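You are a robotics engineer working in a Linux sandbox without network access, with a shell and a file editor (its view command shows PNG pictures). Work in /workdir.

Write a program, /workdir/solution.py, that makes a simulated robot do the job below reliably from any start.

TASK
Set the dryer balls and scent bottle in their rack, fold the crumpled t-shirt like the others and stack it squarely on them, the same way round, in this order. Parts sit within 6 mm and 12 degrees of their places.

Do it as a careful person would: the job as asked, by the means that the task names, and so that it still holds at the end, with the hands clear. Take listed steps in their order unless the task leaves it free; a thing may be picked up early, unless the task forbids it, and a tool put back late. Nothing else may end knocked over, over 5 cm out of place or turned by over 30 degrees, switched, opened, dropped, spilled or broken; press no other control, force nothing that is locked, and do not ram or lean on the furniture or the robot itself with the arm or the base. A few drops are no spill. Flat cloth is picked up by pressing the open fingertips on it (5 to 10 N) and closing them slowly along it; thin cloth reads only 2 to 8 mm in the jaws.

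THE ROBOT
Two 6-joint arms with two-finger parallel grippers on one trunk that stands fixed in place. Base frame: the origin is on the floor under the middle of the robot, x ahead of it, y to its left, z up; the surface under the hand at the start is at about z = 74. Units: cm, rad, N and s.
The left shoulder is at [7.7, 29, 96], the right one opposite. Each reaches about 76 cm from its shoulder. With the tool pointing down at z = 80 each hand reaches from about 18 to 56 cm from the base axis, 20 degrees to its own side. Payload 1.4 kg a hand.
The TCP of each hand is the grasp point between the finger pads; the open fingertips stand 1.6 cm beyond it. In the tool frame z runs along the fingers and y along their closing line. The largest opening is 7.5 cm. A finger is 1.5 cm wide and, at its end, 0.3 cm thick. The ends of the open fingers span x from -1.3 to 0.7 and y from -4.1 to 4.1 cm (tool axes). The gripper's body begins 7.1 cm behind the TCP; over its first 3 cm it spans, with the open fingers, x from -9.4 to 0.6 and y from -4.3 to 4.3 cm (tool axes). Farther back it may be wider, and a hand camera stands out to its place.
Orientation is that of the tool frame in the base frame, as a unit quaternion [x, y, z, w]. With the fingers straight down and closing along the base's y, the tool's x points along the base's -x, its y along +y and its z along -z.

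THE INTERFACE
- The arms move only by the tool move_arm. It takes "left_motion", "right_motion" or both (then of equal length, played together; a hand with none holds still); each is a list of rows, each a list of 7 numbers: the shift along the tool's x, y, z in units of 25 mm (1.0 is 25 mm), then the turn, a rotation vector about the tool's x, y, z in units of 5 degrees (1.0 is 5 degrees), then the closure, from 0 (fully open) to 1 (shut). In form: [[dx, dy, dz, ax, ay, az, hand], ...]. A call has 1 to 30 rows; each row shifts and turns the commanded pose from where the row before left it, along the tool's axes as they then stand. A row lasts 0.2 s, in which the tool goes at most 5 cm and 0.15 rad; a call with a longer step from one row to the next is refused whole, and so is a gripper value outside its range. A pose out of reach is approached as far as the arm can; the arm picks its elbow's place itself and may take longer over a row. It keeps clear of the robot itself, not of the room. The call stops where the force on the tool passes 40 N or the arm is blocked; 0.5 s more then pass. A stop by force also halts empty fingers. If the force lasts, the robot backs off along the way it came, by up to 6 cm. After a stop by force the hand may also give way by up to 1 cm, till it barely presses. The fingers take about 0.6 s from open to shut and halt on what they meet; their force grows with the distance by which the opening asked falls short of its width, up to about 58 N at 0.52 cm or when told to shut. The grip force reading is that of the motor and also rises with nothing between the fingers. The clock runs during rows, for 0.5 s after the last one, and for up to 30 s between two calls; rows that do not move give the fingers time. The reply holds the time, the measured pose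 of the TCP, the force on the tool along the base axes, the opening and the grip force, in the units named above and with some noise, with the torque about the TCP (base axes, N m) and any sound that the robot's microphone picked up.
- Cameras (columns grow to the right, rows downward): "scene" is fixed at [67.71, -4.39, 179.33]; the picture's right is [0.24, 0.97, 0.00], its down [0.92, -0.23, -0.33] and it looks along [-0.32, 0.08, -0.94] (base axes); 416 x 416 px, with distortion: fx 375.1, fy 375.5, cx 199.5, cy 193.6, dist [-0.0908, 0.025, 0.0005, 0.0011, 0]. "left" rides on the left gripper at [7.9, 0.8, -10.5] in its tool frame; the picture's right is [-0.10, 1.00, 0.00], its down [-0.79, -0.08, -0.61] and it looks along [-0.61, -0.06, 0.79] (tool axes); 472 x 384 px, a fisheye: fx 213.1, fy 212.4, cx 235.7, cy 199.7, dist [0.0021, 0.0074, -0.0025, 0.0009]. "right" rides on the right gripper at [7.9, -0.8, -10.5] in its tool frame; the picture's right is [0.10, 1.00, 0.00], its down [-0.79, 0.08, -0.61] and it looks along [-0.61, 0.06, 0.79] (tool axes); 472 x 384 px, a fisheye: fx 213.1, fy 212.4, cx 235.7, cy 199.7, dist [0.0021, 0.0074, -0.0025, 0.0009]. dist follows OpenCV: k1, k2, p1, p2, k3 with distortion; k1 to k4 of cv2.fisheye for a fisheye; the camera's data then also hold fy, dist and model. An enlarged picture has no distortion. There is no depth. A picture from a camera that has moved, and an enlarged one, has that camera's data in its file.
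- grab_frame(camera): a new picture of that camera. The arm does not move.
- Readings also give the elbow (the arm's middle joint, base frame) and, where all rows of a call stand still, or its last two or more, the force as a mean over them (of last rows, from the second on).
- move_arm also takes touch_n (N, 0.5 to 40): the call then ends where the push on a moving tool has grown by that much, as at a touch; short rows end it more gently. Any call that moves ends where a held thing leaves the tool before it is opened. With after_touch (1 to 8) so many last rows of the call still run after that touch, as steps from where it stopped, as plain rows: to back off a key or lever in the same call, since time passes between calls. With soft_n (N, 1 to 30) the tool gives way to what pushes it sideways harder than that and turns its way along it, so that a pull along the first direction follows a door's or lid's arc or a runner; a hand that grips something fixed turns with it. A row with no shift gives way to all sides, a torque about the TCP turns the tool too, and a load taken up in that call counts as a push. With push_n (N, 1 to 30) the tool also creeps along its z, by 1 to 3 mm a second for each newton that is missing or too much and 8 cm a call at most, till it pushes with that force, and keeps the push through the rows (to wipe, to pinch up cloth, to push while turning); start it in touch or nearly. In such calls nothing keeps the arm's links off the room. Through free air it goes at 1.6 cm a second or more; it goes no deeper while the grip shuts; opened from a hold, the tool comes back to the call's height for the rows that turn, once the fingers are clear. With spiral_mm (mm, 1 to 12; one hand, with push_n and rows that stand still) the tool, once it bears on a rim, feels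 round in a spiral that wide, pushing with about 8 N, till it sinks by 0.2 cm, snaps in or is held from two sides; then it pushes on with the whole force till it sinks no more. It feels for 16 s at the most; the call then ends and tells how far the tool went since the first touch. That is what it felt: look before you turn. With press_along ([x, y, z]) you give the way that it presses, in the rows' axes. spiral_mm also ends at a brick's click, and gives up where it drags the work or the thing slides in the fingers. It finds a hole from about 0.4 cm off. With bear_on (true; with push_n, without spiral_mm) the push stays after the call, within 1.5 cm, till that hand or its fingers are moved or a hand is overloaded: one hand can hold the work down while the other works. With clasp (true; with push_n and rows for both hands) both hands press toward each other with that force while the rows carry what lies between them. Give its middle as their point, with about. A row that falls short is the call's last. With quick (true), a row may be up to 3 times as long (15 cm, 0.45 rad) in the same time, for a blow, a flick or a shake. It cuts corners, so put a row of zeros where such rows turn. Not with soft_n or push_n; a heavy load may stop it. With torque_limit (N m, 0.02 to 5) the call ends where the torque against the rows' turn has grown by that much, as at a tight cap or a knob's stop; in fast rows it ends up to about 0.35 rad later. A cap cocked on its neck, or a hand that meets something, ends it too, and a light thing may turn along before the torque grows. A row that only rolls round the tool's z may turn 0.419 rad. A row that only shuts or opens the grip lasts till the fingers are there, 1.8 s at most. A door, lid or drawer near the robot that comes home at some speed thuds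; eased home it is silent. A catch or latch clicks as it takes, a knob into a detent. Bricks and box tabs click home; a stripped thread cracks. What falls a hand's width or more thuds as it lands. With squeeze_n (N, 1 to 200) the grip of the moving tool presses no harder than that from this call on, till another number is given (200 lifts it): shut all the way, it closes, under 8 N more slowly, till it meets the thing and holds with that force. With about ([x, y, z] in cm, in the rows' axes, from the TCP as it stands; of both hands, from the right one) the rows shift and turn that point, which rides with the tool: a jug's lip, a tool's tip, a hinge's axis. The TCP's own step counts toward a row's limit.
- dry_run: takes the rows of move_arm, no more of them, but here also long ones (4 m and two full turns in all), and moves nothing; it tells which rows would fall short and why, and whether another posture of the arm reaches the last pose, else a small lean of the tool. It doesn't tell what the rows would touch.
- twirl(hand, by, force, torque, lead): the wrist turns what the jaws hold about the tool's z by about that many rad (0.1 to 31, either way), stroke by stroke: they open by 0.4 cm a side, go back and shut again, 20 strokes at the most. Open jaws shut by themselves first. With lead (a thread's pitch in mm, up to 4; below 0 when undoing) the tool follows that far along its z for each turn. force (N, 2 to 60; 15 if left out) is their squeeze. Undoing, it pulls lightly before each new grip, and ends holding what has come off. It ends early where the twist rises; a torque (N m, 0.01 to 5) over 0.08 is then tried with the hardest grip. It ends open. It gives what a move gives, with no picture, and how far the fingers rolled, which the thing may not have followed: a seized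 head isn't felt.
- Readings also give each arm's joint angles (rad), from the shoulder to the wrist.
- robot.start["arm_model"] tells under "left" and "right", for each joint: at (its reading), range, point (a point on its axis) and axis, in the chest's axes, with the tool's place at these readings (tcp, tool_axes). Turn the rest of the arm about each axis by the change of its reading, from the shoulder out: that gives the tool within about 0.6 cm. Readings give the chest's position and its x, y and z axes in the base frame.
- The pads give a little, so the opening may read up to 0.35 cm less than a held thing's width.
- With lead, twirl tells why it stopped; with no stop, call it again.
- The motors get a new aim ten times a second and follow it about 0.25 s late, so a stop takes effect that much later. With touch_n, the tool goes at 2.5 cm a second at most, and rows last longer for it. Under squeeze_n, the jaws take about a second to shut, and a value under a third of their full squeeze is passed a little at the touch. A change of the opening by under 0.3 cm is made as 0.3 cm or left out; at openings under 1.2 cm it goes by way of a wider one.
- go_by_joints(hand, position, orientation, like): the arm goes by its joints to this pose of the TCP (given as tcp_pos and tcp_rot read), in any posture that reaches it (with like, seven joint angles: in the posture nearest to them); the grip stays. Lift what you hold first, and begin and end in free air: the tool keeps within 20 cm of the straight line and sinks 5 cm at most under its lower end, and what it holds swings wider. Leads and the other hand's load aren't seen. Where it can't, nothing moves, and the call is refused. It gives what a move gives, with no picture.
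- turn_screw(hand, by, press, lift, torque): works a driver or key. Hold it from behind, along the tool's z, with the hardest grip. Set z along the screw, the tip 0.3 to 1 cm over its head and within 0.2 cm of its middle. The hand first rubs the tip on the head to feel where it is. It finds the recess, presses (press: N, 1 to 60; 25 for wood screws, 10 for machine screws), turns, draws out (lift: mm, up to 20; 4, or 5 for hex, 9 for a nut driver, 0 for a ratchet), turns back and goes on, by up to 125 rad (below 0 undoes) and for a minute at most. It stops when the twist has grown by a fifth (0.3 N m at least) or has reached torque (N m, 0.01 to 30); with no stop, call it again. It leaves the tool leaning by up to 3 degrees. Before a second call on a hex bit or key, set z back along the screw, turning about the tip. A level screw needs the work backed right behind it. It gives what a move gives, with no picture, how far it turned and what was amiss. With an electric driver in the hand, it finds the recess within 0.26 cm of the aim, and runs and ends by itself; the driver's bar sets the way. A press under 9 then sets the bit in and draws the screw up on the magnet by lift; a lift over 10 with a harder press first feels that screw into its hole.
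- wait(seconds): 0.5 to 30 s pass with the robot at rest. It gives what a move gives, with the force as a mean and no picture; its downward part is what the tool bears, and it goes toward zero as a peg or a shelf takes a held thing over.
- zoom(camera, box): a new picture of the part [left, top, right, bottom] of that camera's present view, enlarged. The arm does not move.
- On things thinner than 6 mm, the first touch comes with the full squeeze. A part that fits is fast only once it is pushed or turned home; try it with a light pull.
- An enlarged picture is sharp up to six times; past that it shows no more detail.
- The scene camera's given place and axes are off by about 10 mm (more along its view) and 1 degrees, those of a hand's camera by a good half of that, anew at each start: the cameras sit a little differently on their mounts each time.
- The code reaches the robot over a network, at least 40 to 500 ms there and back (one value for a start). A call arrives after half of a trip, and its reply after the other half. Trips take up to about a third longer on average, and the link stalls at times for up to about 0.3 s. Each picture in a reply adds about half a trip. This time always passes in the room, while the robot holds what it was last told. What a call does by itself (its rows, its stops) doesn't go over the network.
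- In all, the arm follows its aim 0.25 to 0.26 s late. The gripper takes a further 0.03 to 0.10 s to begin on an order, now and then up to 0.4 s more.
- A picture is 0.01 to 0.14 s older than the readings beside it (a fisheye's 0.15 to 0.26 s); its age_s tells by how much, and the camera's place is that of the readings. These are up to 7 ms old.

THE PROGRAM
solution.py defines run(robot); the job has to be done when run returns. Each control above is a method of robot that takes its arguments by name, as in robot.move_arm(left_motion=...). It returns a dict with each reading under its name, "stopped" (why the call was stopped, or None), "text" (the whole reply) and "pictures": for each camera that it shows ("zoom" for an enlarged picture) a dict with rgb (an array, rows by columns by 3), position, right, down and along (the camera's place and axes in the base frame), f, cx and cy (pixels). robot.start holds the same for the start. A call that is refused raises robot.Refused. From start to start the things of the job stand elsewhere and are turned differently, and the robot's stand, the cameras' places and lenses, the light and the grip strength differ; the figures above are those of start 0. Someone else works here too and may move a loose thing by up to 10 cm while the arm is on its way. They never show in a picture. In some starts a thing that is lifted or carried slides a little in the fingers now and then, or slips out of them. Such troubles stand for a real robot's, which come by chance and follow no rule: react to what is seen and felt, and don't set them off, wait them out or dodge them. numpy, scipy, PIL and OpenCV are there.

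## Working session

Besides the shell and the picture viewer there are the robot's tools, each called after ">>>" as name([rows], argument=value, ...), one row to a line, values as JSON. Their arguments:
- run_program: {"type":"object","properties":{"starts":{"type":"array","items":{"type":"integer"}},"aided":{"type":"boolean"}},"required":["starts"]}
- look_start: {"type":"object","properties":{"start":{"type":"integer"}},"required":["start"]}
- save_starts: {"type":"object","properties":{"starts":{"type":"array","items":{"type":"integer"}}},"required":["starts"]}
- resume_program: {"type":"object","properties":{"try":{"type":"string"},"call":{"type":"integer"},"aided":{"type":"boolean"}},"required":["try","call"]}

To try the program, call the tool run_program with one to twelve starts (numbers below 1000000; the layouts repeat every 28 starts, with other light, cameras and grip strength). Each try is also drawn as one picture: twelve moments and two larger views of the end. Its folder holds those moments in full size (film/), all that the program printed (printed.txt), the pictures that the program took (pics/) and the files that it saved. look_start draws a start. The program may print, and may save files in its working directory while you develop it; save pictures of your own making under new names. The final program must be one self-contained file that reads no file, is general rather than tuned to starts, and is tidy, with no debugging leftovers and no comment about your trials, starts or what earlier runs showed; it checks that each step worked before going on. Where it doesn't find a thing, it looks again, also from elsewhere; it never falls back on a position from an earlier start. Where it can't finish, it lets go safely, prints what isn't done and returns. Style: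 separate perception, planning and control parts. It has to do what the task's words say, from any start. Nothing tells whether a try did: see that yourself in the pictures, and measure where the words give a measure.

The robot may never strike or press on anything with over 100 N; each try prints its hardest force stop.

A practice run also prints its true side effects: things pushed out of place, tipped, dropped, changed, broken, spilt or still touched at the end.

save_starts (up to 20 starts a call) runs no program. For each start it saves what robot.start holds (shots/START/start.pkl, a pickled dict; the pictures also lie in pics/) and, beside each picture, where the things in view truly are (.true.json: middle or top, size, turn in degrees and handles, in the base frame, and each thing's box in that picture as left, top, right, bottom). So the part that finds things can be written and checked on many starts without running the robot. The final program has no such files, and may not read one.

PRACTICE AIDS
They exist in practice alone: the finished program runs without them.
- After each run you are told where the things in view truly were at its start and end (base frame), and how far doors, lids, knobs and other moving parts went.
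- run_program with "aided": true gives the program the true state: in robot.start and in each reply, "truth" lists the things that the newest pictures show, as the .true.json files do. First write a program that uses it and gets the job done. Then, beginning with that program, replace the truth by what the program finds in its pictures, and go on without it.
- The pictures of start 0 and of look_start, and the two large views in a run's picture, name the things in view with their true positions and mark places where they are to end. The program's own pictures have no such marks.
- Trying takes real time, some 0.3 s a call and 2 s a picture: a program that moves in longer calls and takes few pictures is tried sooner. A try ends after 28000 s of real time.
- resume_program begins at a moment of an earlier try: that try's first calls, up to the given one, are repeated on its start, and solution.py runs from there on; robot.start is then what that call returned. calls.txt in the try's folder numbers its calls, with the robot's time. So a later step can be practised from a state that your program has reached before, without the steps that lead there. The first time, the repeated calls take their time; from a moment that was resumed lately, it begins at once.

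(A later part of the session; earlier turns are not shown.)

```bash
cd /workdir; cat src/b_see_cloth.py
```

```text
def mirrored(half):
    """A symmetric line, from its half on the side of +y, which begins in the middle."""
    half = np.array(half, float)
    return np.vstack([half[:0:-1] * (1, -1), half])


def spaced(corners, step):
    """Points at even steps along the line through the corners, and the normals to their right."""
    run = np.append(0.0, np.cumsum(length(np.diff(corners, axis=0))))
    places = np.linspace(0.0, run[-1], int(run[-1] / step) + 1)
    points = np.column_stack([np.interp(places, run, values) for values in corners.T])
    ahead = np.gradient(points, axis=0)
    return points, ahead[:, ::-1] * (1, -1) / length(ahead)[:, None]


# The flat shirt's frame has its origin between the tips of the collar and heads toward the hem.
SHIRT_LENGTH, BODY_HALF = 42.5, 15.3
SHOULDER_LINE = mirrored([(1.3, 0.0), (0.9, 3.2), (0.0, 5.2), (1.1, 6.3), (2.3, 8.9), (4.6, 14.0)])
NECK_LINE = mirrored([(1.3, 0.0), (0.9, 3.2), (0.0, 5.2), (1.1, 6.3), (1.9, 8.0)])
SHIRT_OUTLINE = mirrored([(0.0, 0.0), (0.0, 5.2), (4.6, 14.0), (13.0, 23.0), (19.0, 20.0), (19.0, 16.0), (42.5, 15.3), (42.5, 0.0)])

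# A folded shirt's frame has its origin in the middle and heads toward the collar.
FOLDED_OUTLINE = mirrored([(10.2, 0.0), (10.5, 3.0), (11.3, 5.0), (10.1, 6.1), (9.0, 9.0), (0.0, 9.2), (-10.0, 8.6),
                           (-10.7, 5.0), (-11.0, 0.0)])
DUCK = np.array([-4.1, 0.0])
DUCK_OUTLINE = np.array([(-5.1, 0.0) + 3.35 * unit(a) for a in range(50, 311, 20)] +
                        [(-0.9, -0.2) + 2.1 * unit(a) for a in range(-45, 101, 29)])
CLOTH_Z = TABLE_Z + 0.4


def cleaned(likeness):
    return ndimage.binary_opening(cv2.GaussianBlur(np.float32(likeness), (0, 0), 0.8) > 0.5, np.ones((3, 3)))


def cloth_mask(plan):
    return cleaned(np.maximum(plan.teal(), plan.yellow()))


def depth_map(plan, mask):
    """How deep each cell lies within the mask, or outside it; an unseen cell takes after the nearest seen one."""
    mask = mask[tuple(ndimage.distance_transform_edt(~plan.seen, return_distances=False, return_indices=True))]
    depth = np.where(mask, ndimage.distance_transform_edt(mask) - 0.5, 0.5 - ndimage.distance_transform_edt(~mask))
    return cv2.GaussianBlur(np.float32(depth * plan.step), (0, 0), 0.8)


class Silhouette:
    """A piece of cloth as seen from above."""

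    def __init__(self, plan, mask):
        self.plan, self.mask, self.depths = plan, mask, depth_map(plan, mask)
        self.centre, self.area = plan.xy[mask].mean(axis=0), mask.sum() * plan.step ** 2
        contour = max(cv2.findContours(np.uint8(mask), cv2.RETR_EXTERNAL, cv2.CHAIN_APPROX_NONE)[0], key=len)
        self.rim = plan.place(contour[::2, 0, ::-1])
        self.rim += self.depth(self.rim)[:, None] * self.outward(self.rim)
        self.whole = (plan.read(ndimage.binary_erosion(plan.seen, iterations=3), self.rim) < 0.5).sum() < 6
        self.face_up = (plan.yellow() * mask).sum() * plan.step ** 2 > 4.0

    def depth(self, xy):
        return self.plan.read(self.depths, xy)

    def outward(self, xy, reach=1.2):
        ring = np.array([unit(a) for a in range(0, 360, 30)])
        way = -self.depth(np.asarray(xy)[..., None, :] + reach * ring) @ ring
        return way / np.maximum(length(way), 1e-6)[..., None]

    def nearest(self, xy):
        return self.rim[length(self.rim - xy).argmin()]

    def corners(self):
        """The places where the rim juts out."""
        jut = 0.5 - self.plan.ring_mean(self.mask, 0.0, 3.0)[0]
        return np.array(self.plan.peaks(jut * (self.mask & (self.depths < self.plan.step)), 0.09, 4.0))

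    def sides(self, frame, ahead):
        """Where the rim lies to the right and to the left of a frame's axis, so far along it."""
        local = frame.local(self.rim)
        miss = np.abs(local[:, 0] - ahead)
        across = local[miss < max(0.7, miss.min() + 0.1), 1]
        return np.array([across.min(), across.max()])

    def end(self, frame, across):
        """How far the cloth reaches along a frame's axis, so far to the left of it."""
        return self.sides(Frame(frame.origin, frame.heading + 90), across)[0] * -1


def find_shirt(view, centre, half, pile):
    """The silhouette of the largest piece of cloth beside the pile, or None."""
    plan = Plan(view, centre, half, CLOTH_Z, 0.25)
    rays = at(plan.xy, CLOTH_Z) - view.position
    from_pile = np.min([pile.distance(view.position + rays * (z - view.position[2]) / rays[..., 2:], PILE_SIZE)
                        for z in (TABLE_Z, PILE_Z)], axis=0)
    for gap in (-99.0, 0.5, 1.5, 3.0):
        labels, count = ndimage.label(cloth_mask(plan) & plan.seen & (from_pile > gap))
        areas = np.bincount(labels[from_pile > 3.0], minlength=count + 1)[1:] * plan.step ** 2
        if count == 0 or areas.max() < 80.0:
            return None
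        mask = ndimage.binary_fill_holes(labels == 1 + areas.argmax())
        if (mask & (from_pile < max(gap, -3.0) + 0.5)).sum() * plan.step ** 2 < 6.0:
            break
    return Silhouette(plan, mask)


def snap_frame(shirt, frame, points):
    """The frame near a guess that brings a model's points onto the rim, and by how much they miss it."""
    def misses(change):
        return shirt.depth(Frame(frame.origin + change[:2], frame.heading + change[2]).world(points))

    fit = least_squares(misses, np.zeros(3), loss="soft_l1", f_scale=0.3, x_scale=(1, 1, 4), diff_step=None)
    return Frame(frame.origin + fit.x[:2], frame.heading + fit.x[2]), np.abs(fit.fun)


def find_collar(shirt):
    """The shirt's frame, told by the collar and the shoulders, and their mean misfit."""
    line = spaced(SHOULDER_LINE, 0.6)[0]
    weights = np.where(np.abs(line[:, 1]) < 7.0, 2.5, 1.0)
    chest = np.moveaxis(np.mgrid[6:13:3, -6:7:3], 0, -1).reshape(-1, 2)
    nape, guesses = SHOULDER_LINE[len(SHOULDER_LINE) // 2], []
    for heading in range(0, 360, 4):
        turned = Frame((0, 0), heading)
        misses = np.minimum(np.abs(shirt.depth(shirt.rim[:, None] + turned.world(line - nape))), 1.5)
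        bare = (shirt.depth(shirt.rim[:, None] + turned.world(chest - nape)) < 0).mean(axis=1)
        costs = np.average(misses, axis=1, weights=weights) + bare
        guesses.append((costs.min(), Frame(shirt.rim[costs.argmin()] - turned.world(nape), heading)))
    fits = [snap_frame(shirt, frame, line) for _, frame in sorted(guesses, key=first)[:6]]
    return min(((frame, np.average(np.minimum(misses, 1.5), weights=weights)) for frame, misses in fits), key=last)


def find_body(shirt):
    """The frame of a shirt that lies roughly open, told by its whole outline, and the mean misfit. Its ends may be tucked in."""
    fits = []
    for heading, tucked in itertools.product(range(0, 360, 15), (0.0, 4.0)):
        end = SHIRT_LENGTH - tucked
        line = np.vstack([spaced(SHOULDER_LINE, 1.0)[0], spaced(mirrored([(end, 0.0), (end, BODY_HALF), (21.0, BODY_HALF)]), 1.5)[0]])
        frame, misses = snap_frame(shirt, Frame(shirt.centre - end / 2 * unit(heading), heading), line)
        sleeves = shirt.depth(frame.world([(12.0, -BODY_HALF - 2.0), (12.0, BODY_HALF + 2.0)]))
        fits.append((frame, np.minimum(misses, 3.0).mean() + 0.02 * tucked - 0.1 * np.clip(sleeves, -2.0, 0.0).sum()))
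    return min(fits, key=last)


def find_neck(shirt):
    """The shirt's frame as the collar tells it and as the body does, each None where it is doubtful, and the collar's misfit."""
    (collar, misfit), (body, body_misfit) = find_collar(shirt), find_body(shirt)
    log('shirt', shirt.centre, 'area %.0f collar' % shirt.area, collar.origin, '%.0f %.2f body' % (collar.heading, misfit), body.origin, '%.0f %.2f' % (body.heading, body_misfit), shirt.face_up, ts())  #D
    body = body if body_misfit < 0.9 else None
    if shirt.area < 700.0 or misfit > 0.36 or body and misfit > 0.2 and length(collar.origin - body.origin) > 5.0:
        collar = None
    return collar, body, misfit


def body_frame(shirt, collar):
    """The shirt's frame, its axis set through the middle of the body."""
    stations = np.arange(25.0, 38.0, 3.0)
    middles = [shirt.sides(collar, ahead).mean() for ahead in stations]
    slope, start = np.polyfit(np.append(stations, [0.0] * 3), np.append(middles, [0.0] * 3), 1)
    return Frame(collar.world((0.0, start)), collar.heading + math.degrees(math.atan(slope)))


def lies_flat(shirt, frame, leeway):
    """Whether the body lies spread out, with both corners of the hem."""
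    hem = np.array([shirt.end(frame, across) for across in (-12.5, -6.0, 0.0, 6.0, 12.5)])
    sides = np.abs([shirt.sides(frame, ahead) for ahead in (25.0, 30.0, 35.0, hem.min() - 2.0)])
    log('   flat? hem', hem, 'sides', sides.ravel(), 'area %.0f' % shirt.area)  #D
    return max(np.ptp(hem) / 3.0, np.abs(hem - SHIRT_LENGTH - 1.0).max() / 2.7, np.abs(sides - BODY_HALF).max() / 2.2) < leeway


def follow_neck(shirt, frame):
    """The frame of a shirt whose neck may have shifted a little, while its hem has stayed."""
    neck, misses = snap_frame(shirt, frame, spaced(NECK_LINE, 0.6)[0])
    if misses.mean() > 0.45 or length(neck.origin - frame.origin) > 4.0:
        return frame
    return Frame(neck.origin, angle_of(frame.world((SHIRT_LENGTH - 3.0, 0.0)) - neck.origin))


def find_crease(view, frame, stations, side):
    """The points (in the frame) where the cloth ends on one side, at those stations along the axis that are in view."""
    plan = Plan(view, frame.world((np.mean(stations), 11.0 * side)), np.ptp(stations) / 2 + 9.0, CLOTH_Z, 0.2)
    depths, clear, points = depth_map(plan, cloth_mask(plan)), ndimage.binary_erosion(plan.seen, iterations=3), []
    for ahead in stations:
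        line = np.array([(ahead, side * across) for across in np.arange(16.0, 5.0, -0.05)])
        edge = (plan.read(depths, frame.world(line)) > 0).argmax()
        if edge > 0 and plan.read(clear, frame.world(line[edge])) > 0.5:
            points.append(line[edge])
    return np.reshape(points, (-1, 2))


def find_package(shirt, heading):
    """The frame and the size of the least rectangle round a folded shirt that heads roughly this way."""
    frames = [Frame(shirt.centre, heading + turn) for turn in np.arange(-20.0, 20.1, 0.5)]
    frame = min(frames, key=lambda frame: np.ptp(np.percentile(frame.local(shirt.rim), (3, 97), axis=0), axis=0).prod())
    ends = np.percentile(frame.local(shirt.rim), (1, 99), axis=0)
    return Frame(frame.world(ends.mean(axis=0)), frame.heading), np.ptp(ends, axis=0)


def register(view, points, normals, pivot, spread, bulk=0.0):
    """Fits a rim of teal cloth to the picture, by a shift and a turn (rad) about the pivot of the given spread.

    Cloth that stands up by bulk may hide the rim on its far side. Gives where the pivot truly is, the turn
    as a matrix, and the share of the visible rim that fits."""
    level = points[:, 2].mean()
    plan = Plan(view, points[:, :2].mean(axis=0), np.ptp(points[:, :2], axis=0) / 2 + 9.0, level, 0.2)
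    depths, clear = depth_map(plan, cleaned(plan.teal())), ndimage.binary_erosion(plan.seen, iterations=2)
    rays = points - view.position
    slopes = (rays[:, :2] * normals).sum(axis=1) / -rays[:, 2]
    doubt = 0.2 + 0.35 * np.abs(slopes) + bulk * np.maximum(slopes, 0.0) + 0.012 * length(points - pivot)

    def traces(change):
        rays = pivot + change[:3] + (points - pivot) @ turn_about(change[3:]).T - view.position
        return (view.position + rays * (level - view.position[2]) / np.minimum(rays[:, 2:], -0.5))[:, :2]

    def misses(change, seen):
        return np.append(plan.read(depths, traces(change * spread)) * seen / doubt, 1.5 * change)

    def cost(change):
        places = traces(change * spread)
        miss = np.minimum(np.abs(plan.read(depths, places)) / (doubt + 0.4), 2.0)
        return np.where(plan.read(clear, places) > 0.5, miss, 0.8).mean() + 0.02 * change @ change

    change = min((np.array([x, y, 0, 0, 0, 0]) for x, y in itertools.product(np.linspace(-2.4, 2.4, 13), repeat=2)), key=cost)
    for softness in (2.0, 1.0, 1.0):
        seen = plan.read(clear, traces(change * spread)) > 0.5
        fit = least_squares(misses, change, args=(seen,), loss="cauchy", f_scale=softness, diff_step=None)
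        change = fit.x
    share = (np.abs(fit.fun[:-6]) < 1.5)[seen].sum() / max(seen.sum(), 15)
    return pivot + (change * spread)[:3], turn_about((change * spread)[3:]), share


def find_duck(view, centre, half, z):
    """The frame of the folded shirt whose top lies at the height z, told by its print and its outline, and the match."""
    plan = Plan(view, centre, np.add(half, 14.0), z, 0.4)
    teal, yellow = (np.where(plan.seen, values, 0.5) for values in (plan.teal(), plan.yellow()))
    rim, outward = spaced(FOLDED_OUTLINE, 2.0)
    terms = ((teal, rim - 2.0 * outward, 1.0), (teal, rim + 3.5 * outward, -1.0), (yellow, [(-6.5, 0), (-4, 0), (-0.8, 0)], 0.5))
    ducks = plan.peaks(plan.ring_mean(yellow, 0.0, 2.0)[0] * plan.ring_mean(teal, 5.0, 6.0)[0] * plan.seen, 0.35, 8.0)[:4]
    frames = [Frame(duck - Frame((0, 0), heading).world(DUCK + (back, 0)), heading)
              for duck in ducks for heading in range(0, 360, 4) for back in (-1.0, 0.5)]
    fits = [(frame, sum(weight * plan.read(values, frame.world(spots)).mean() for values, spots, weight in terms) / 1.5)
            for frame in frames]
    return max(fits, key=last, default=(None, 0.0))


def fit_pile(view, pile, spot, spread):
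    """Where the view shows a spot on the pile's top, the turn that levels the view, and the match."""
    rim, outward = spaced(FOLDED_OUTLINE, 1.0)
    rim, outward = pile.world(rim), outward @ pile.axes
    faces_camera = ((view.position[:2] - rim) * outward).sum(axis=1) > 0
    duck = pile.world(DUCK_OUTLINE)
    points = np.vstack([at(rim, np.where(faces_camera, TABLE_Z + 0.6, PILE_Z - 0.6)), at(duck, PILE_Z)])
    inward = pile.world(DUCK) - duck
    return register(view, points, np.vstack([outward, 0.1 * inward]), at(pile.world(spot), PILE_Z), spread)
```

```bash
cd /workdir; cat src/g_job.py
```

```text
# ----------------------------------------------------------------------------------------------
# The job
# ----------------------------------------------------------------------------------------------

HOVER = 7.0
BALL_FORCE, BOTTLE_FORCE = 20.0, 50.0


class Workplace:
    """The robot, and what is known about the things on its table."""

    def __init__(self, robot):
        self.arms = Arms(robot)
        self.eyes = Eyes(robot, self.arms)
        self.table = self.rack = self.bottle = self.pile = None
        self.balls, self.filled, self.bottle_seated = [], np.zeros(len(SEATS), bool), False
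        self.cloth, self.false_bottles, self.false_balls = np.zeros((0, 2)), [], []

    def window(self):
        """Middle and half size of the table's top."""
        near, far, right, left = self.table
        return np.array([near + far, right + left]) / 2, np.array([far - near, left - right]) / 2 + 2

    def views(self):
        """Views of the table: first from the scene camera, then from the hands, from one place after the other."""
        self.arms.park()
        yield self.eyes.scene()
        middle = min(self.window()[0][0], 50.0)
        for y in (25.0, 0.0, -25.0, -50.0):
            yield self.eyes.zoom(np.array([middle, y]), 32.0)
        for hand, sides in (("right", (-50.0, -15.0, -70.0)), ("left", (10.0, 40.0))):
            for y in sides:
                self.arms.travel({hand: lookout(hand, (middle, y, TABLE_Z), 25.0)})
                yield self.eyes.hand(hand)
            self.arms.park()

    def find_table_and_rack(self):
        """Finds both, and tunes the scene camera to the left arm by a close look at the rack."""
        self.arms.park()
        self.table = find_table(self.eyes.scene())
        for view in self.views():
            rack, match = find_rack(view, *self.window(), range(0, 360, 3), 0.3)
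            view = self.eyes.zoom(rack.origin, 20.0)
            rack, match = find_rack(view, rack.origin, 8.0, range(0, 360, 2))
            log('rack', rack.origin, rack.heading, match)  #D
            if match < 0.28:
                continue
            middle, turn, _ = fit_edges(view, rack_edges(view, rack, filled_seats(view, rack)), at(rack.origin, RACK_Z),
                                        (0.8, 0.8, 2.0, 0.01, 0.01, 0.03), 0.3)
            rack = Frame(rack.origin, rack.heading + angle_of(turn[:, 0]))
            self.arms.park(["right"])
            self.arms.travel({"left": lookout("left", at(rack.origin, RACK_Z))})
            view = self.eyes.hand("left")
            close, _ = find_rack(view, rack.origin, 6.0, rack.heading + np.arange(-8, 9, 2))
            guesses = [Frame(origin, rack.heading) for origin in (close.origin, rack.origin)]
            seen, turn, match = max((fit_rack(view, guess, filled_seats(view, guess), (0.0, 0.0)) for guess in guesses), key=last)
            way = (seen - view.tool.pos) @ turn
            log('rack close', view.tool.pos + way, '%.2f' % match, 'scene', middle, tr('rack', view.tool.pos + way))  #D
            if match > 0.5:
                self.rack = Frame(view.tool.pos + way, rack.heading)
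                self.eyes.offset += at(self.rack.origin, RACK_Z) - middle
                self.arms.park()
                self.table = find_table(self.eyes.scene())
                return
        raise Trouble("the rack was not found")

    def look_at_rack(self):
        """Finds the rack anew, with the arms out of the way. Gives the view."""
        self.arms.park()
        view = self.eyes.zoom(self.rack.origin, 27.0)
        self.rack, _ = find_rack(view, self.rack.origin, 13.0, self.rack.heading + np.arange(-60, 61, 1.5))
        self.filled = filled_seats(view, self.rack)
        return view

    def look_for_balls(self):
        self.balls = []
        for view in self.views():
            if not self.balls:
                plan = Plan(view, *self.window(), TABLE_Z + 2, 0.5)
                self.cloth = plan.xy[::3, ::3][cloth_mask(plan)[::3, ::3]] if not view.fisheye else self.cloth
            known = [*at(np.reshape(self.balls, (-1, 2)), BALL_Z), *at(self.rack.world(SEATS[self.filled]), SEATED_BALL_Z)]
            self.balls += [ball for ball in find_balls(view, self.table, *self.window())
                           if all(view.miss(at(ball, BALL_Z), other) > (4.5 if view.fisheye else 3.3) for other in known)
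                           and sum(length(ball - other) < 2.0 for other in self.false_balls) < 3]
            if len(self.balls) + self.filled.sum() >= len(SEATS):
                return

    def look_for_bottle(self):
        def free(xy):
            clear = on_table(self.table, xy, -1.0) & (xy[..., 1] < self.table.left - 2) & (self.rack.distance(xy, RACK_SIZE) > 0.5)
            for ball in self.balls:
                clear &= length(xy - ball) > 3.0
            return clear

        self.bottle = None
        for view in self.views():
            found = []
            for foot, _ in find_bottle(view, *self.window(), free):
                close = view if view.fisheye else self.eyes.zoom(foot, 8.0)
                for place, likeness in find_bottle(close, foot, 3.0, free)[:1]:
                    doubt = 0.25 * sum(length(place - other) < 2.0 for other in self.false_bottles)
                    found.append((likeness + last(fit_bottle(close, place, 0.25)) - doubt, place))
            log('bottle candidates', [(round(m, 2), p[:2].round().tolist()) for m, p in sorted(found, key=first)[::-1][:2]])  #D
            if found and max(found, key=first)[0] > 0.95:
                self.bottle = max(found, key=first)[1]
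                return

    def look_at_pile(self, distance=20.0):
        """Finds the pile from above, in the readings of the right arm. Gives whether it is there."""
        self.arms.park(["left"])
        self.arms.travel({"right": lookout("right", at(self.pile.origin, PILE_Z), distance)})
        view = self.eyes.hand("right")
        pile, likeness = find_duck(view, self.pile.origin, 14.0, PILE_Z)
        if likeness < 0.6:
            return False
        for _ in range(2):
            middle, turn, match = fit_pile(view, pile, (0.0, 0.0), (1.5, 1.5, 1.0, 0.07, 0.07, 0.1))
            pile = Frame(middle, pile.heading + angle_of(turn[:, 0]))
        self.pile = Frame(view.tool.pos + (middle - view.tool.pos) @ turn, pile.heading)
        log('pile', self.pile.origin, '%.1f match %.2f %.2f' % (self.pile.heading, likeness, match), tp(self.pile))  #D
        return match > 0.7

    def find_pile(self):
        for view in self.views():
            middle, half = self.window()
            self.pile, likeness = find_duck(view, middle - (0.0, 15.0), half + (0.0, 15.0), PILE_Z)
            if likeness > 0.7 and self.look_at_pile():
                return
        raise Trouble("the pile of folded shirts was not found")

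    def look_at_shirt(self):
        """The shirt's silhouette, with the arms out of the way."""
        best = None
        for view in self.views():
            shirt = find_shirt(view, *self.window(), self.pile)
            if shirt and not view.fisheye:
                reach = length(shirt.rim - shirt.centre).max() + 3.0
                shirt = find_shirt(self.eyes.zoom(shirt.centre, reach), shirt.centre, reach + 3.0, self.pile)
            if shirt and shirt.whole:
                return shirt
            best = max(best, shirt, key=lambda found: found.area if found else 0.0)
        if best is None:
            raise Trouble("the shirt was not found")
        return best

    def obstacles(self, but=None):
        """All that stands on the table, but for the thing at one place."""
        top = np.moveaxis(np.mgrid[-5.6:5.7:1.6, -11.2:11.3:1.6], 0, -1)
        things = [posts(self.balls, BALL_Z + BALL_RADIUS, BALL_RADIUS),
                  posts(self.rack.world(SEATS[self.filled]), SEATED_BALL_Z + BALL_RADIUS, BALL_RADIUS)]
        if self.bottle is not None:
            things.append(posts(self.bottle[:2], self.bottle[2] + BOTTLE_HEIGHT + 0.5, BOTTLE_RADIUS + 0.6))
        things = np.vstack(things)
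        if but is not None:
            things = things[length(things[:, :2] - but[:2]) > 1.0]
        if self.pile is not None:
            things = np.vstack([things, posts(self.pile.world(spaced(FOLDED_OUTLINE, 1.6)[0] * 0.9), PILE_Z, 1.0)])
        return np.vstack([things, posts(self.rack.world(top), RACK_Z - 0.8, 1.0), posts(self.cloth, TABLE_Z + 3.5, 0.6)])


class Racking:
    """Sets the balls and the bottle in the rack."""

    def __init__(self, place):
        self.place, self.arms, self.eyes = place, place.arms, place.eyes
        self.tilts, self.residuals, self.failed = {}, [], []
        self.held_foot, self.held_up, self.bottle_on_rack = None, None, False

    def run(self):
        """Gives what is left undone."""
        place, failures = self.place, {"ball": 0, "bottle": 0}
        for _ in range(14):
            place.look_at_rack()
            place.look_for_balls()
            if not self.bottle_on_rack and failures["bottle"] < 5:
                place.look_for_bottle()
            log('survey', np.array(place.table), 'balls', len(place.balls), place.filled * 1, place.bottle)  #D
            steps = [("ball", seat, SEATS[seat]) for seat in np.flatnonzero(~place.filled)] * (failures["ball"] < 9)
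            steps += [("bottle", None, SOCKET)] * (place.bottle is not None and not place.bottle_seated and failures["bottle"] < 5)
            steps = [step for step in steps if place.balls or step[0] == "bottle"]
            if not steps:
                break
            steps.sort(key=lambda step: (failures[step[0]] // 2, step[0] == "ball", -stretch("left", place.rack.world(step[2]))))
            for kind, seat, _ in steps:
                try:
                    if kind == "bottle":
                        self.seat_bottle()
                    elif place.balls:
                        self.seat_ball(seat)
                except Trouble as trouble:
                    print(f"Racking a {kind}: {trouble}.")
                    failures[kind] += 1
                    self.put_down_all()
                    break
        if self.residuals:
            self.eyes.offset[:2] += np.median(self.residuals, axis=0)
        empty = int((~place.filled).sum())
        place.balls = [ball for ball in place.balls if on_table(place.table, ball)][:empty]
        return [f"{empty} of the balls not in the rack"] * (empty > 0) + ["the bottle not in the rack"] * (not place.bottle_seated)

    def put_down_all(self):
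        """Sets down whatever a hand still holds, on a free spot."""
        for hand in SIDE:
            if self.arms.closure[hand] == 1 and self.arms.opening(hand) > 1.0:
                self.set_aside(hand)
            elif self.arms.closure[hand] > 0:
                self.arms.shift({hand: (0, 0, max(0.0, SAFE_Z - self.arms.aim[hand].pos[2]))})
                self.arms.set_opening([hand], FULL_OPENING)

    def set_aside(self, hand):
        """Sets the held ball or bottle down where both hands reach it. Gives that spot."""
        obstacles, options = self.place.obstacles(), []
        for spot in relay_spots(self.place.table, obstacles)[::3]:
            if self.arms.opening(hand) > 3.5:
                grip = best_grip(hand, at(spot, BALL_Z + 0.3), BALL_HOLD, 6.4, obstacles)
            else:
                grip = best_grip(hand, at(spot, TABLE_Z + BOTTLE_WAIST), BOTTLE_HOLD, 4.0, obstacles, [self.tilts[hand]])
            options += [(grip.score - 0.01 * len(options), grip.pose, spot)] if grip else []
        if not options:
            raise Trouble("there is no free spot on the table")
        _, pose, spot = max(options, key=first)
        self.set_down(hand, pose)
        return spot

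    def set_down(self, hand, pose):
        self.arms.travel({hand: raised(pose, 3.0)})
        self.arms.settle({hand: pose.pos + (0, 0, 3.0)}, 0.6, 1)
        self.arms.shift({hand: (0, 0, -3.4 if self.arms.opening(hand) > 3.5 else -4.6)}, 1.0)
        self.let_go(hand)

    def let_go(self, hand):
        self.arms.set_opening([hand], self.arms.opening(hand) + 0.7)
        self.arms.set_opening([hand], min(self.arms.opening(hand) + 1.2, 6.4))
        self.arms.shift({hand: (0, 0, HOVER)})
        self.arms.closure[hand] = 0.0

    def check_hold(self, hand, width):
        if abs(self.arms.opening(hand) - width) > 0.6:
            raise Trouble(f"nothing is held: the {hand} hand reads {self.arms.opening(hand)} cm")

    def sight_hole(self, hand, spot):
        """The hand's view, where it shows a hole of the rack, and the turn that levels it. Follows a rack that has moved."""
        for last_look in (False, True):
            view = self.eyes.hand(hand)
            free = view.screens
            view.screens = free + [(view.tool.pos, view.opening / 2 + 0.6)]
            hole, turn, match = fit_rack(view, self.place.rack, self.place.filled, spot)
            view.screens = free
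            if match < .6: log('   rack match %.2f' % match)  #D
            if match > (0.4 if last_look else 0.5):
                return view, hole, turn
            if not last_look:
                pose, before = self.arms.aim[hand], self.place.rack.world(spot)
                self.place.look_at_rack()
                self.arms.travel({hand: shifted(raised(pose, 1.5), at(self.place.rack.world(spot) - before, 0.0))})
        raise Trouble("the rack is not seen from the hand")

    # The balls

    def choose_ball(self):
        """The hand and the ball that are easiest, the left hand being the one that reaches the rack."""
        options = []
        for hand, (index, ball) in itertools.product(SIDE, enumerate(self.place.balls)):
            grip = best_grip(hand, at(ball, BALL_Z), BALL_HOLD, FULL_OPENING, self.place.obstacles(ball), failed=self.failed)
            if grip:
                doubt = sum(length(ball - other) < 2.0 for other in self.place.false_balls) + (not on_table(self.place.table, ball))
                options.append((grip.score - 0.55 * (hand == "right") - doubt, hand, index, grip))
        if not options:
            raise Trouble("no ball is in reach")
        return max(options, key=first)[1:]

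    def take_ball(self, hand, index, grip):
        place, arms = self.place, self.arms
        expected, leeway = place.balls.pop(index), 3.3 + 1.2 * min(len(self.failed), 2)
        self.failed.append(grip.pose)
        arms.park([OTHER[hand]])
        arms.travel({hand: raised(grip.pose, HOVER)})
        view = self.eyes.hand(hand)
        near = [ball for ball in find_balls(view, place.table, expected, 7.0) if length(ball - expected) < leeway]
        centre, match = fit_ball(view, at(min(near, key=lambda ball: length(ball - expected), default=expected), BALL_Z))
        log('ball', hand, expected, 'tilt', grip.tilt, 'score %.1f' % grip.score, 'seen', centre - at(expected, BALL_Z), '%.2f' % match, len(near), tr('dryer', centre))  #D
        seated = (length(place.rack.world(SEATS[place.filled]) - centre[:2]) < 2.2).any()
        if match < (0.28 if near else 0.6) or length(centre[:2] - expected) > leeway or seated:
            place.false_balls += [expected] * int(not near or seated)
            raise Trouble("the ball is not where it was")
        self.residuals.append(centre[:2] - expected)
        target = centre - arms.pose(hand).rot @ BALL_HOLD
        arms.shift({hand: target + 4.0 * UP - arms.pose(hand).pos})
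        arms.settle({hand: target + 4.0 * UP}, 0.4, 2, (1, 1, 0))
        centre, match = fit_ball(self.eyes.hand(hand), centre)
        if match < .7 or length(centre - arms.pose(hand).rot @ BALL_HOLD - target) > .8: log('   again', centre - arms.pose(hand).rot @ BALL_HOLD - target, '%.2f' % match)  #D
        if match < 0.25:
            raise Trouble("the ball has gone")
        target = centre - arms.pose(hand).rot @ BALL_HOLD
        arms.settle({hand: target}, 0.45, 1, (1, 1, 0))
        arms.shift({hand: target - arms.pose(hand).pos}, 2.0)
        arms.settle({hand: target}, 0.6, 2, (0, 0, 1))
        arms.shut([hand], BALL_FORCE)
        self.check_hold(hand, 2 * BALL_RADIUS - 0.25)
        self.failed.pop()

    def seat_ball(self, seat):
        place, arms = self.place, self.arms
        hand, index, grip = self.choose_ball()
        if hand == "right":
            self.take_ball(hand, index, grip)
            spot = self.set_aside(hand)
            place.balls.append(spot)
            hand, index = "left", -1
            grip = best_grip(hand, at(spot, BALL_Z), BALL_HOLD, FULL_OPENING, place.obstacles(spot))
        put = best_grip(hand, at(place.rack.world(SEATS[seat]), SEATED_BALL_Z + 0.3), BALL_HOLD, 6.4, place.obstacles())
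        if put is None or grip is None:
            raise Trouble("the seat is out of reach")
        self.take_ball(hand, index, grip)
        arms.travel({hand: raised(put.pose, 5.5)})
        self.check_hold(hand, 2 * BALL_RADIUS - 0.25)
        view, hole, turn = self.sight_hole(hand, SEATS[seat])
        way = (hole - view.tool.pos - view.tool.rot @ BALL_HOLD) @ turn
        target = view.tool.pos + way + (SEATED_BALL_Z - RACK_Z + 0.3) * UP
        arms.shift({hand: target + (0, 0, 2.5) - arms.pose(hand).pos})
        arms.settle({hand: target}, 0.4, 2, (1, 1, 0))
        arms.shift({hand: target - arms.pose(hand).pos}, 1.5)
        if arms.load(hand) < 3.0:
            arms.settle({hand: target + 0.4 * UP}, 0.6, 1, (0, 0, 1))
        log('   seat', seat, 'tilt', put.tilt, 'score %.1f' % put.score, 'err', arms.pose(hand).pos - target, 'vs plan', target - put.pose.pos)  #D
        self.check_hold(hand, 2 * BALL_RADIUS - 0.25)
        self.let_go(hand)
        place.filled[seat] = True

    # The bottle

    def take_bottle(self, hand, grip):
        place, arms = self.place, self.arms
        self.failed.append(grip.pose)
        arms.park([OTHER[hand]])
        arms.travel({hand: raised(grip.pose, HOVER)})
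        view = self.eyes.hand(hand)
        guesses = [foot for foot, _ in find_bottle(view, place.bottle, 4.0)[:2]] + [place.bottle]
        foot, up, match = max((fit_bottle(view, guess, 0.7) for guess in guesses), key=last)
        log('bottle', hand, place.bottle, 'tilt', grip.tilt, 'score %.1f' % grip.score, 'seen', foot - place.bottle, '%.2f' % match, tr('bottle', foot))  #D
        if match < 0.65:
            place.false_bottles.append(place.bottle)
            self.bottle_on_rack = False
            raise Trouble("the bottle is not where it was")
        self.tilts[hand] = grip.tilt
        self.grasp_bottle(hand, foot, up, (4.5, 0.0))
        self.failed.pop()

    def grasp_bottle(self, hand, foot, up, heights):
        """Comes down on the bottle by these heights over the grip, looking at it from each, and shuts."""
        arms = self.arms
        self.place.bottle, self.bottle_on_rack, arms.closure[hand] = None, False, 0.2
        for height in heights:
            target = foot + BOTTLE_WAIST * up + height * UP - arms.pose(hand).rot @ BOTTLE_HOLD
            arms.shift({hand: target - arms.pose(hand).pos}, 2.0)
            arms.settle({hand: target}, 0.35, 2)
            foot, up, match = fit_bottle(self.eyes.hand(hand), foot, 0.5, up)
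            if match < .8: log('   again', foot + (0, 0, BOTTLE_WAIST + height) - arms.pose(hand).rot @ BOTTLE_HOLD - arms.pose(hand).pos, '%.2f' % match)  #D
            if match < 0.6:
                raise Trouble("the bottle has gone")
        tool = arms.pose(hand)
        arms.shut([hand], BOTTLE_FORCE)
        self.check_hold(hand, 2 * BOTTLE_RADIUS - 0.1)
        self.held_foot, self.held_up = (foot - tool.pos) @ tool.rot * (1, 0, 1), up @ tool.rot * (1, 0, 1)
        self.held_up /= length(self.held_up)

    def way_to_socket(self, in_air=False):
        """The true way from the held bottle's foot to the socket's mouth, and the bottle's axis; it may have slid."""
        self.check_hold("left", 2 * BOTTLE_RADIUS - 0.1)
        view, hole, turn = self.sight_hole("left", SOCKET)
        tool = view.tool
        foot, up = tool.pos + tool.rot @ self.held_foot, tool.rot @ self.held_up
        fits = [fit_bottle(view, foot, spread, up, sway) for spread, sway in ((0.3, 0.04), (0.6, 0.15))]
        slid = last(fits[1]) > last(fits[0]) + 0.1
        if last(fits[int(slid)]) > 0.6:
            foot, up, _ = fits[int(slid)]
        log('   way', (hole - foot) @ turn, 'slid', (foot - view.tool.pos) @ view.tool.rot - self.held_foot, 'up', up @ turn, '%.2f %.2f' % (fits[0][2], fits[1][2]), tb())  #D
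        if in_air and slid:
            self.held_foot, self.held_up = (foot - tool.pos) @ tool.rot, up @ tool.rot
        return (hole - foot) @ turn, up @ turn

    def camera_side(self):
        return -at(unit(yaw_and_lean(self.arms.aim["left"].rot)[0]), 0.0)

    def slanted(self, up, slant, most=22.0):
        """The hand's pose that turns the held bottle about its foot, till it leans to the camera by the angle slant."""
        aim, back = self.arms.aim["left"], self.camera_side()
        turn = turn_about(np.cross(UP, back) * math.radians(np.clip(slant - math.degrees(math.asin(up @ back)), -most, most)))
        foot = aim.pos + aim.rot @ self.held_foot
        return Pose(foot + turn @ (aim.pos - foot), turn @ aim.rot)

    def right_bottle(self, up, slant):
        """Sets the bottle upright in its socket, pressing it down; it leans hardly more than by the slant it came with."""
        arms, back = self.arms, self.camera_side()
        slack = (arms.aim["left"].pos - arms.pose("left").pos) @ back
        pose = shifted(self.slanted(up, 0, slant + 3.0), -0.6 * slack * back - 0.8 * UP * (arms.load("left") < 8.0))
        log('   right', reachable("left", pose, 0.03), 'slack %.1f' % slack)  #D
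        arms.move({"left": [pose]}, 1.0)

    def seat_bottle(self):
        """Takes the bottle to its socket, by way of a better spot on the table if the hand would have to lean much."""
        place, arms = self.place, self.arms
        socket, obstacles = at(place.rack.world(SOCKET), RACK_Z - SOCKET_DEPTH), place.obstacles(place.bottle)
        direct = bottle_grips("left", place.bottle, socket, obstacles, self.failed, BOTTLE_SLANTS)
        alone = best_grip("left", socket + BOTTLE_WAIST * UP, BOTTLE_HOLD, 4.0, obstacles, np.add(TILTS, BOTTLE_SLANTS[0]))
        if alone is None:
            raise Trouble("the bottle's socket is out of reach")
        if direct is None or direct[0] < alone.score - 0.1:
            relays = []
            for spot in at(relay_spots(place.table, obstacles)[::5], TABLE_Z):
                onward = bottle_grips("left", spot, socket, obstacles, self.failed, BOTTLE_SLANTS)
                for hand in SIDE:
                    there = bottle_grips(hand, place.bottle, spot, obstacles, self.failed)
                    if there and onward:
                        relays.append((min(there[0], onward[0]), hand, there, onward, spot))
                if relays and max(relays, key=first)[0] > alone.score - 0.1:
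                    break
            if relays and (direct is None or max(relays, key=first)[0] > direct[0] + 0.2):
                _, hand, (_, take, put), direct, spot = max(relays, key=first)
                self.take_bottle(hand, take)
                self.set_down(hand, put.pose)
                place.bottle = spot
        if direct is None:
            raise Trouble("the bottle is out of reach")
        _, take, put = direct
        slant = put.tilt - take.tilt
        self.take_bottle("left", take)
        arms.travel({"left": raised(put.pose, SOCKET_DEPTH + 4.0)})
        log('   socket tilt', put.tilt, slant, 'score %.1f' % put.score, 'foot', self.held_foot)  #D
        self.insert_bottle(slant)
        for tries in range(4):
            self.let_go("left")
            foot, up = self.inspect_socket(0.7 + 0.2 * tries)
            if place.bottle_seated or not self.bottle_on_rack or tries == 3:
                break
            arms.move({"left": [Pose(arms.aim["left"].pos, put.pose.rot)]})
            self.grasp_bottle("left", foot, up, (4.5, 0.0))
            if tries == 1:
                self.insert_bottle(slant)
            else:
                self.right_bottle(self.way_to_socket()[1], slant)
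        if not place.bottle_seated:
            raise Trouble("the bottle does not stand in its socket")

    def inspect_socket(self, leeway):
        """Tells from above whether the bottle stands right in its socket, wrong, or not there. Gives its foot and axis."""
        place = self.place
        view, hole, turn = self.sight_hole("left", SOCKET)
        fits = [fit_bottle(view, hole - depth * turn[:, 2], spread, turn[:, 2], sway)
                for depth, spread, sway in ((SOCKET_DEPTH, 0.15, 0.05), (0.8, 0.4, 0.2))]
        foot, up, match = fits[int(last(fits[1]) > last(fits[0]) + 0.12)]
        top = (foot + BOTTLE_HEIGHT * up - hole) @ turn
        log('   socket: top', top, up @ turn, '%.2f %.2f' % (fits[0][2], fits[1][2]), tb())  #D
        self.bottle_on_rack = match > 0.55 and top[2] > 4.5
        place.bottle_seated = self.bottle_on_rack and length(top[:2]) < leeway and top[2] < BOTTLE_HEIGHT - 0.5
        place.bottle = at(place.rack.world(SOCKET), RACK_Z - SOCKET_DEPTH) if self.bottle_on_rack else None
        pose = self.arms.aim["left"]
        offset = cap_offset(place.look_at_rack(), place.rack, place.filled) if place.bottle_seated else None
        log('   cap offset', offset, tb())  #D
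        if offset is None or length(offset) < 0.95:
            return foot, up
        place.bottle_seated = False
        self.arms.travel({"left": pose})
        view, hole, turn = self.sight_hole("left", SOCKET)
        up = at(offset, (CAP_FOOT + BOTTLE_HEIGHT) / 2)
        return fit_bottle(view, hole - SOCKET_DEPTH * turn[:, 2], 0.2, turn @ up / length(up))[:2]

    def insert_bottle(self, slant):
        """Dips the low edge of the slanted bottle into the socket and draws it down the wall, which centres it."""
        arms, back, short = self.arms, self.camera_side(), 0.9
        for aside in (0.0, 0.0, 0.3, -0.3):
            arms.shift({"left": max(0.0, RACK_Z + BOTTLE_WAIST + 4.0 - arms.aim["left"].pos[2]) * UP})
            way, up = self.way_to_socket(in_air=True)
            arms.move({"left": [shifted(self.slanted(up, slant), way + 2.6 * UP - 0.8 * back)]}, 1.5)
            mouth = self.way_to_socket(in_air=True)[0] + arms.pose("left").pos
            arms.settle({"left": mouth + 1.1 * UP - short * back + aside * np.cross(UP, back)}, 0.15, 4, (1, 1, 0.6))
            arms.shift({"left": (mouth[2] - 0.9 - arms.pose("left").pos[2]) * UP}, 0.5)
            touch = arms.pose("left").pos[2]
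            log('   down', arms.pose("left").pos - mouth, arms.reading['left_ft_force'])  #D
            for _ in range(7):
                moved = arms.pose("left").pos - mouth
                if touch - arms.pose("left").pos[2] > 0.65 or moved[2] < -1.5 or moved @ back > 0.7:
                    break
                arms.shift({"left": 0.7 * back - 0.45 * UP * (arms.load("left") < 7.0)}, 0.35)
            log('   swept', _, arms.pose("left").pos - mouth, arms.reading['left_ft_force'])  #D
            way, up = self.way_to_socket()
            height = arms.pose("left").pos[2]
            if way @ back < 0.1:
                short += 0.5
            elif np.average((way[2], mouth[2] - height, touch - height + 0.3), weights=(1, 1, 2)) > 0.65:
                self.right_bottle(up, slant)
                return
        arms.shift({"left": 5.0 * UP})
        raise Trouble("the bottle does not go into its socket")
```

```bash
cd /workdir/dev; cat lib.py spy.py judge.py mock.py resume.sh c.sh build.sh; ls
```

```text
import glob,numpy as np
np.set_printoptions(precision=2,suppress=True,linewidth=220)
for _f in sorted(glob.glob('/workdir/src/*.py')): exec(compile(open(_f).read(),_f,'exec'))
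import cam,pickle,json,time
def show(plan,*marks,vals=None,s=1):
    L=np.stack([plan.light+plan.warm/3-plan.green/3,plan.light+plan.warm/3+plan.green*2/3,plan.light-plan.warm*2/3-plan.green/3],-1)+np.array([4.95,4.77,4.5])
    im=np.clip(np.exp(L),0,255).astype(np.uint8) if vals is None else np.repeat(np.uint8(np.clip(vals,0,1)*255)[...,None],3,-1)
    im[~plan.seen]//=3; im=cv2.resize(im,None,fx=s,fy=s)
    for k,m in enumerate(marks):
        for q in np.reshape(m,(-1,2)):
            i,j=((q-plan.origin)/plan.step+.5)*s; cv2.circle(im,(int(j),int(i)),2,[(255,0,0),(0,0,255),(255,255,0),(255,0,255)][k%4],-1)
    return im[::-1,::-1].copy()
def handview(i,e,h):
    s=cam.load(i); tool=Pose(np.array(s[h+'_tcp_pos']),Rotation.from_quat(s[h+'_tcp_rot']).as_matrix())
    v=View(s['pictures'][h]); ME=mount_error(v,tool); W=wood_tone(v)
    tool=Pose(*e['pose'][h]); v=View(e['pic'],W); v.position=v.position+tool.rot@ME; v.tool=tool; v.opening=e['opening'][h]
    return v
def draw(v,rgb,*sets,s=2,box=None):
    im=cv2.resize((255*(rgb/255.)**.75).astype(np.uint8),None,fx=s,fy=s,interpolation=cv2.INTER_CUBIC)
    for k,P in enumerate(sets):
        for u in v.pixels(P).reshape(-1,2):
            if np.abs(u).max()<2000: cv2.circle(im,tuple(np.int32((u+.5)*s)),1,[(0,255,0),(255,0,0),(0,0,255)][k],-1)
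    return im
log=lambda *a:None
def views(run):
    out={}; f=open('/workdir/runs/'+run.replace('/','_start')+'/views.pkl','rb')
    while True:
        try: r=pickle.load(f); out[r[0]]=r
        except EOFError: return out
def getview(run,call):
    V=views(run); n,d,wood,truth=V[max(k for k in V if k<=call)]; p=cam.loadpic(cam.picfile(run,n)); v=View(p,wood); vars(v).update(d); v.rgb=p['rgb']; v.truth=truth
    if v.tool is not None: v.tool=Pose(*v.tool)
    return v


import time, pickle
np.set_printoptions(precision=1, suppress=True, linewidth=200)
_LOG = open('log.txt', 'a'); _S = {'t': 0, 'truth': [], 'n': 0, 'T0': time.time()}
def log(*a): print('%3d %5.1f' % (_S['n'], _S['t']), *a, file=_LOG, flush=True)
def tr(name, p):
    T = [np.array(t['centre']) for t in _S['truth'] if name in t['name']]
    return 'true-seen %s' % (min(T, key=lambda c: length(c - p)) - p) if T else ''
class spy:
    def __init__(s, robot): s.r = robot; s.start = robot.start; s.Refused = robot.Refused
    def __getattr__(s, n):
        def call(**k):
            r = getattr(s.r, n)(**k); _S['n'] += 1; _S['t'] = r.get('time_s', _S['t'])
            if r.get('pictures'): _S['truth'] = r.get('truth', [])
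            return r
        return call
_print = print
def print(*a, **k):
    _print(*a, **k)
    if 'file' not in k: log('PRINT', *a)
def keep(view, wood):
    d = {k: v for k, v in vars(view).items() if k not in ('tone', 'lit')}
    if d['tool'] is not None: d['tool'] = tuple(d['tool'])
    pickle.dump((_S['n'], d, wood, _S['truth']), open('views.pkl', 'ab'))
def tb():
    R = [t for t in _S['truth'] if 'rack' in t['name']]; B = [t for t in _S['truth'] if 'bottle' in t['name']]
    if not R or not B: return ''
    c = np.array(B[0]['centre']); s = min((at(Frame(R[0]['centre'], R[0]['yaw'] + k).world(SOCKET), RACK_Z + 3.2) for k in (0, 180)), key=lambda p: length(p - c))
    return 'TRUE middle-socket %s tilt %s' % (c - s, B[0]['tilt'])
def _shirt(): return next((t for t in _S['truth'] if 'lies_open' in t), None)
def _pile(): return max((t for t in _S['truth'] if 'folded' in t['name'] and 'lies_open' not in t), key=lambda t: t['centre'][2], default=None)
def ts():
    t = _shirt()
    return 'TRUE c %s open %.2f neck %s top %.1f wall %.0f' % (np.array(t['centre']), t['lies_open'], np.array(t['neck']), t['top_z'], time.time() - _S['T0']) if t else ''
def tp(F):
    t = _pile()
    return 'TRUE-seen %s %.1f' % (np.array(t['centre'][:2]) - F.origin, wrap(t['yaw'] + 90 - F.heading)) if t else ''
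def te():
    t, p = _shirt(), _pile()
    if not t or not p: return ''
    F = Frame(p['centre'], p['yaw'] + 90)
    return 'ON PILE centre %s neck %s corners %s hem %s' % (F.local(t['centre']), F.local(t['neck']), F.local(t['corners']).ravel(), F.local(t['own_corners'][:2]).ravel())
def lit(x):
    if isinstance(x, Frame): return 'Frame(%r, %r)' % (x.origin.tolist(), x.heading)
    if isinstance(x, np.ndarray): return 'np.array(%r, %r).reshape(%r)' % (x.tolist(), x.dtype.name, x.shape)
    if isinstance(x, np.generic): return repr(x.item())
    if isinstance(x, dict): return '{%s}' % ', '.join('%r: %s' % (k, lit(v)) for k, v in x.items())
    if hasattr(x, '_fields'): return '%s(%s)' % (type(x).__name__, ', '.join(map(lit, x)))
    if isinstance(x, list): return '[%s]' % ', '.join(map(lit, x))
    if isinstance(x, tuple): return '(%s,)' % ', '.join(map(lit, x)) if x else '()'
    return repr(x)
def mark(name, f):
    skip = ('robot', 'reading', 'arms', 'eyes', 'place', 'hands', 'site', 'scene_camera', 'chance')
    state = {k: {n: v for n, v in vars(o).items() if n not in skip} for k, o in dict(place=f.place, arms=f.arms, eyes=f.eyes, hands=f.hands, fold=f).items()}
    open('marks.txt', 'a').write('%s %d %s\n' % (name, _S['n'], lit(state)))
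def restore(robot, n, state):
    _S['n'] = n; robot = spy(robot); place = Workplace.__new__(Workplace); arms = place.arms = Arms.__new__(Arms); eyes = place.eyes = Eyes.__new__(Eyes)
    arms.robot = eyes.robot = robot; eyes.arms = arms; arms.reading = robot.wait(seconds=.5); eyes.scene_camera = View(robot.grab_frame(camera='scene')['pictures']['scene'])
    f = Folding(place)
    for k, o in dict(place=place, arms=arms, eyes=eyes, hands=f.hands, fold=f).items(): vars(o).update(state[k])
    f.site = Site(place.table, place.rack, place.pile, eyes.scene())
    return f
_run = run
def run(robot):
    try: _run(robot)
    except Exception as e:
        import traceback; t = traceback.extract_tb(e.__traceback__); print('CRASH', repr(e), [(f.name, f.lineno) for f in t[-4:]])
import sys
from lib import *
# judge.py run/start ... : the package on the table, then the pile before and after, seen from above in the pile's true frame
def topview(v, F, z, half=19, s=6):
    g=(half-(np.arange(2*half*s)+.5)/s); P=F.world(np.stack(np.meshgrid(g,g,indexing='ij'),-1)); uv=v.pixels(at(P,z)).astype(np.float32)
    im=cv2.remap(v.rgb,uv[...,0],uv[...,1],cv2.INTER_CUBIC); im=(255*(im/255.)**.7).astype(np.uint8)
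    for grow,c in ((0,(255,255,255)),(2.5,(255,0,0))):
        a,b=np.array(PILE_SIZE)/2+grow; cv2.rectangle(im,(int((half-b)*s),int((half-a)*s)),(int((half+b)*s),int((half+a)*s)),c,1)
    return im
ims=[]
for r in sys.argv[1:]:
    V=views(r); L=open('/workdir/runs/'+r.replace('/','_start')+'/log.txt').read().splitlines()
    piles=[t for k in V for t in V[k][3] if 'folded' in t['name'] and 'lies_open' not in t and t['centre'][2]>76]
    if not piles or not [l for l in L if ' package ' in l]: continue
    F=Frame(piles[-1]['centre'],piles[-1]['yaw']+90); pk=[l for l in L if ' package ' in l][-1]; n=int(pk.split()[0])
    x,y,h=map(float,re.findall(r'-?\d+\.?\d*',pk.split('package')[1])[:3]); ks=sorted(V)
    row=[topview(getview(r,n),Frame((x,y),h),75.0)]
    hand=[k for k in ks if V[k][1]['fisheye']]; zs=[k for k in ks if not V[k][1]['fisheye']]
    row+=[topview(getview(r,zs[-1]),F,79.3),topview(getview(r,hand[-1]),F,79.3)]
    cv2.putText(row[0],r,(4,14),0,.5,(255,255,0)); ims+=row
cam.save('a',cam.grid(ims,6))
# smoke test of the cloth part with ideal arms and replayed pictures
import sys,os; os.chdir('/tmp'); sys.path.insert(0,'/workdir/dev')
exec(open("/workdir/dev/lib.py").read())
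exec(open('/workdir/dev/spy.py').read().replace("open('log.txt', 'a')","sys.stdout"))
mark=keep=lambda *a:None
RUN='048/0'; line=[l for l in open('/workdir/runs/048_start0/marks.txt') if l.startswith('spread')][0]; state=eval(line.split(' ',2)[2])
class Fake:
    Refused=ValueError
    def __init__(s): s.start=cam.load(0); s.p=dict(state['arms']['aim']); s.o={h:7.5 for h in SIDE}
    def r(s,**k):
        d=dict(stopped=None,time_s=0,text='every',pictures=s.start['pictures'])
        for h,(p,R) in s.p.items(): d.update({h+'_tcp_pos':[p[0],p[1],max(p[2],74-(R@FINGERTIP)[2])],h+'_tcp_rot':Rotation.from_matrix(R).as_quat(),h+'_opening':s.o[h],h+'_ft_force':[0,0,0],h+'_joint angles':[0]*7})
        return d
    def move_arm(s,**k):
        for h in SIDE:
            for row in k.get(h+'_motion',[]):
                assert length(row[:3])<=2 and length(row[3:6])*5<8.6 and len(k[h+'_motion'])<=30
                p,R=s.p[h]; s.p[h]=Pose(p+R@np.array(row[:3])*2.5,R@turn_about(np.radians(5)*np.array(row[3:6]))); s.o[h]=max(.2,7.5*(1-row[6]))
        return s.r()
    def dry_run(s,**k): assert len(k['left_motion'])<=30; return s.r()
    wait=grab_frame=go_by_joints=r
f=restore(Fake(),0,{k:{n:v for n,v in d.items() if n!='shakes'} for k,d in state.items()})
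seq=iter(eval(sys.argv[1]) if len(sys.argv)>1 else [159,187,203,203,218,232,244,257]+[280]*9)
def look():
    n=next(seq); print('LOOK',n); return find_shirt(getview(RUN,n),(48,-8),36,f.place.pile)
f.place.look_at_shirt=look; f.eyes.zoom=lambda *a:getview(RUN,270); f.eyes.hand=lambda h:getview(RUN,303 if f.arms.aim['right'].pos[2]<0 else 277)
f.hands.sight=lambda h,s,spot:spot; f.hands.keep=None; f.hands.miss=lambda *a:np.zeros(3); f.place.find_pile=lambda:None; f.place.look_at_pile=lambda *a:True
t=time.time(); _print(f.run(),time.time()-t)
#!/bin/bash
# resume.sh 045/14 mark[:k] 'python lines using f' : builds solution.py to go on from a mark
d=/workdir/runs/${1/\//_start}; m=${2%%:*}; k=1; [[ $2 == *:* ]] && k=${2##*:}
line=$(grep "^$m " $d/marks.txt | sed -n ${k}p); n=$(echo "$line" | cut -d' ' -f2)
printf 'def run(robot):\n    f = restore(robot, %s, %s)\n    %s\n' "$n" "$(echo "$line" | cut -d' ' -f3-)" "$3" > /workdir/dev/x_resume.py
/workdir/dev/build.sh spy.py $4 x_resume.py; echo "try $(basename $d) call $n"
#!/bin/bash
# c.sh run/start [pattern to drop] : the cloth part of a log, short
sed -n '/ shirt \[/,$p' /workdir/runs/${1/\//_start}/log.txt | grep -vE "${2:-carried|site|sight|press|miss}" | sed -E 's/array\(//g; s/\]\),/]/g; s/ +/ /g; s/np.float64//g; s/ top [0-9.]+ wall [0-9]+//; s/'"'"'//g' | cut -c1-${3:-190}
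#!/bin/bash
# build.sh [extra dev files]: concatenates the source parts into solution.py
cd /workdir; cat src/*.py $(for f in "$@"; do echo dev/$f; done) > solution.py; python3 -m py_compile solution.py; date
build.sh
c.sh
cam.py
d1.py
ds.pkl
ds.py
e1.py
e2.py
e3.py
ed.py
judge.py
kin.py
last.sh
lay.py
lib.py
m.py
mk.sh
mock.py
r.sh
resume.sh
show.py
spy.py
st.py
t1.py
t10.py
t11.py
t12.py
t13.py
t14.py
t15.py
t16.py
t17.py
t18.py
t19.py
t2.py
t20.py
t21.py
t22.py
t23.py
t24.py
t25.py
t26.py
t27.py
t28.py
t29.py
t3.py
t30.py
t31.py
t32.py
t33.py
t4.py
t5.py
t6.py
t7.py
t8.py
t9.py
t_tip.py
v.py
x1.py
x_arc.py
x_balls.py
x_base.py
x_bottle.py
x_half2.py
x_half3.py
x_lay2.py
x_pile.py
x_press.py
x_probe.py
x_probe2.py
x_probe3.py
x_resume.py
x_side.py
x_strip.py
x_two.py
```

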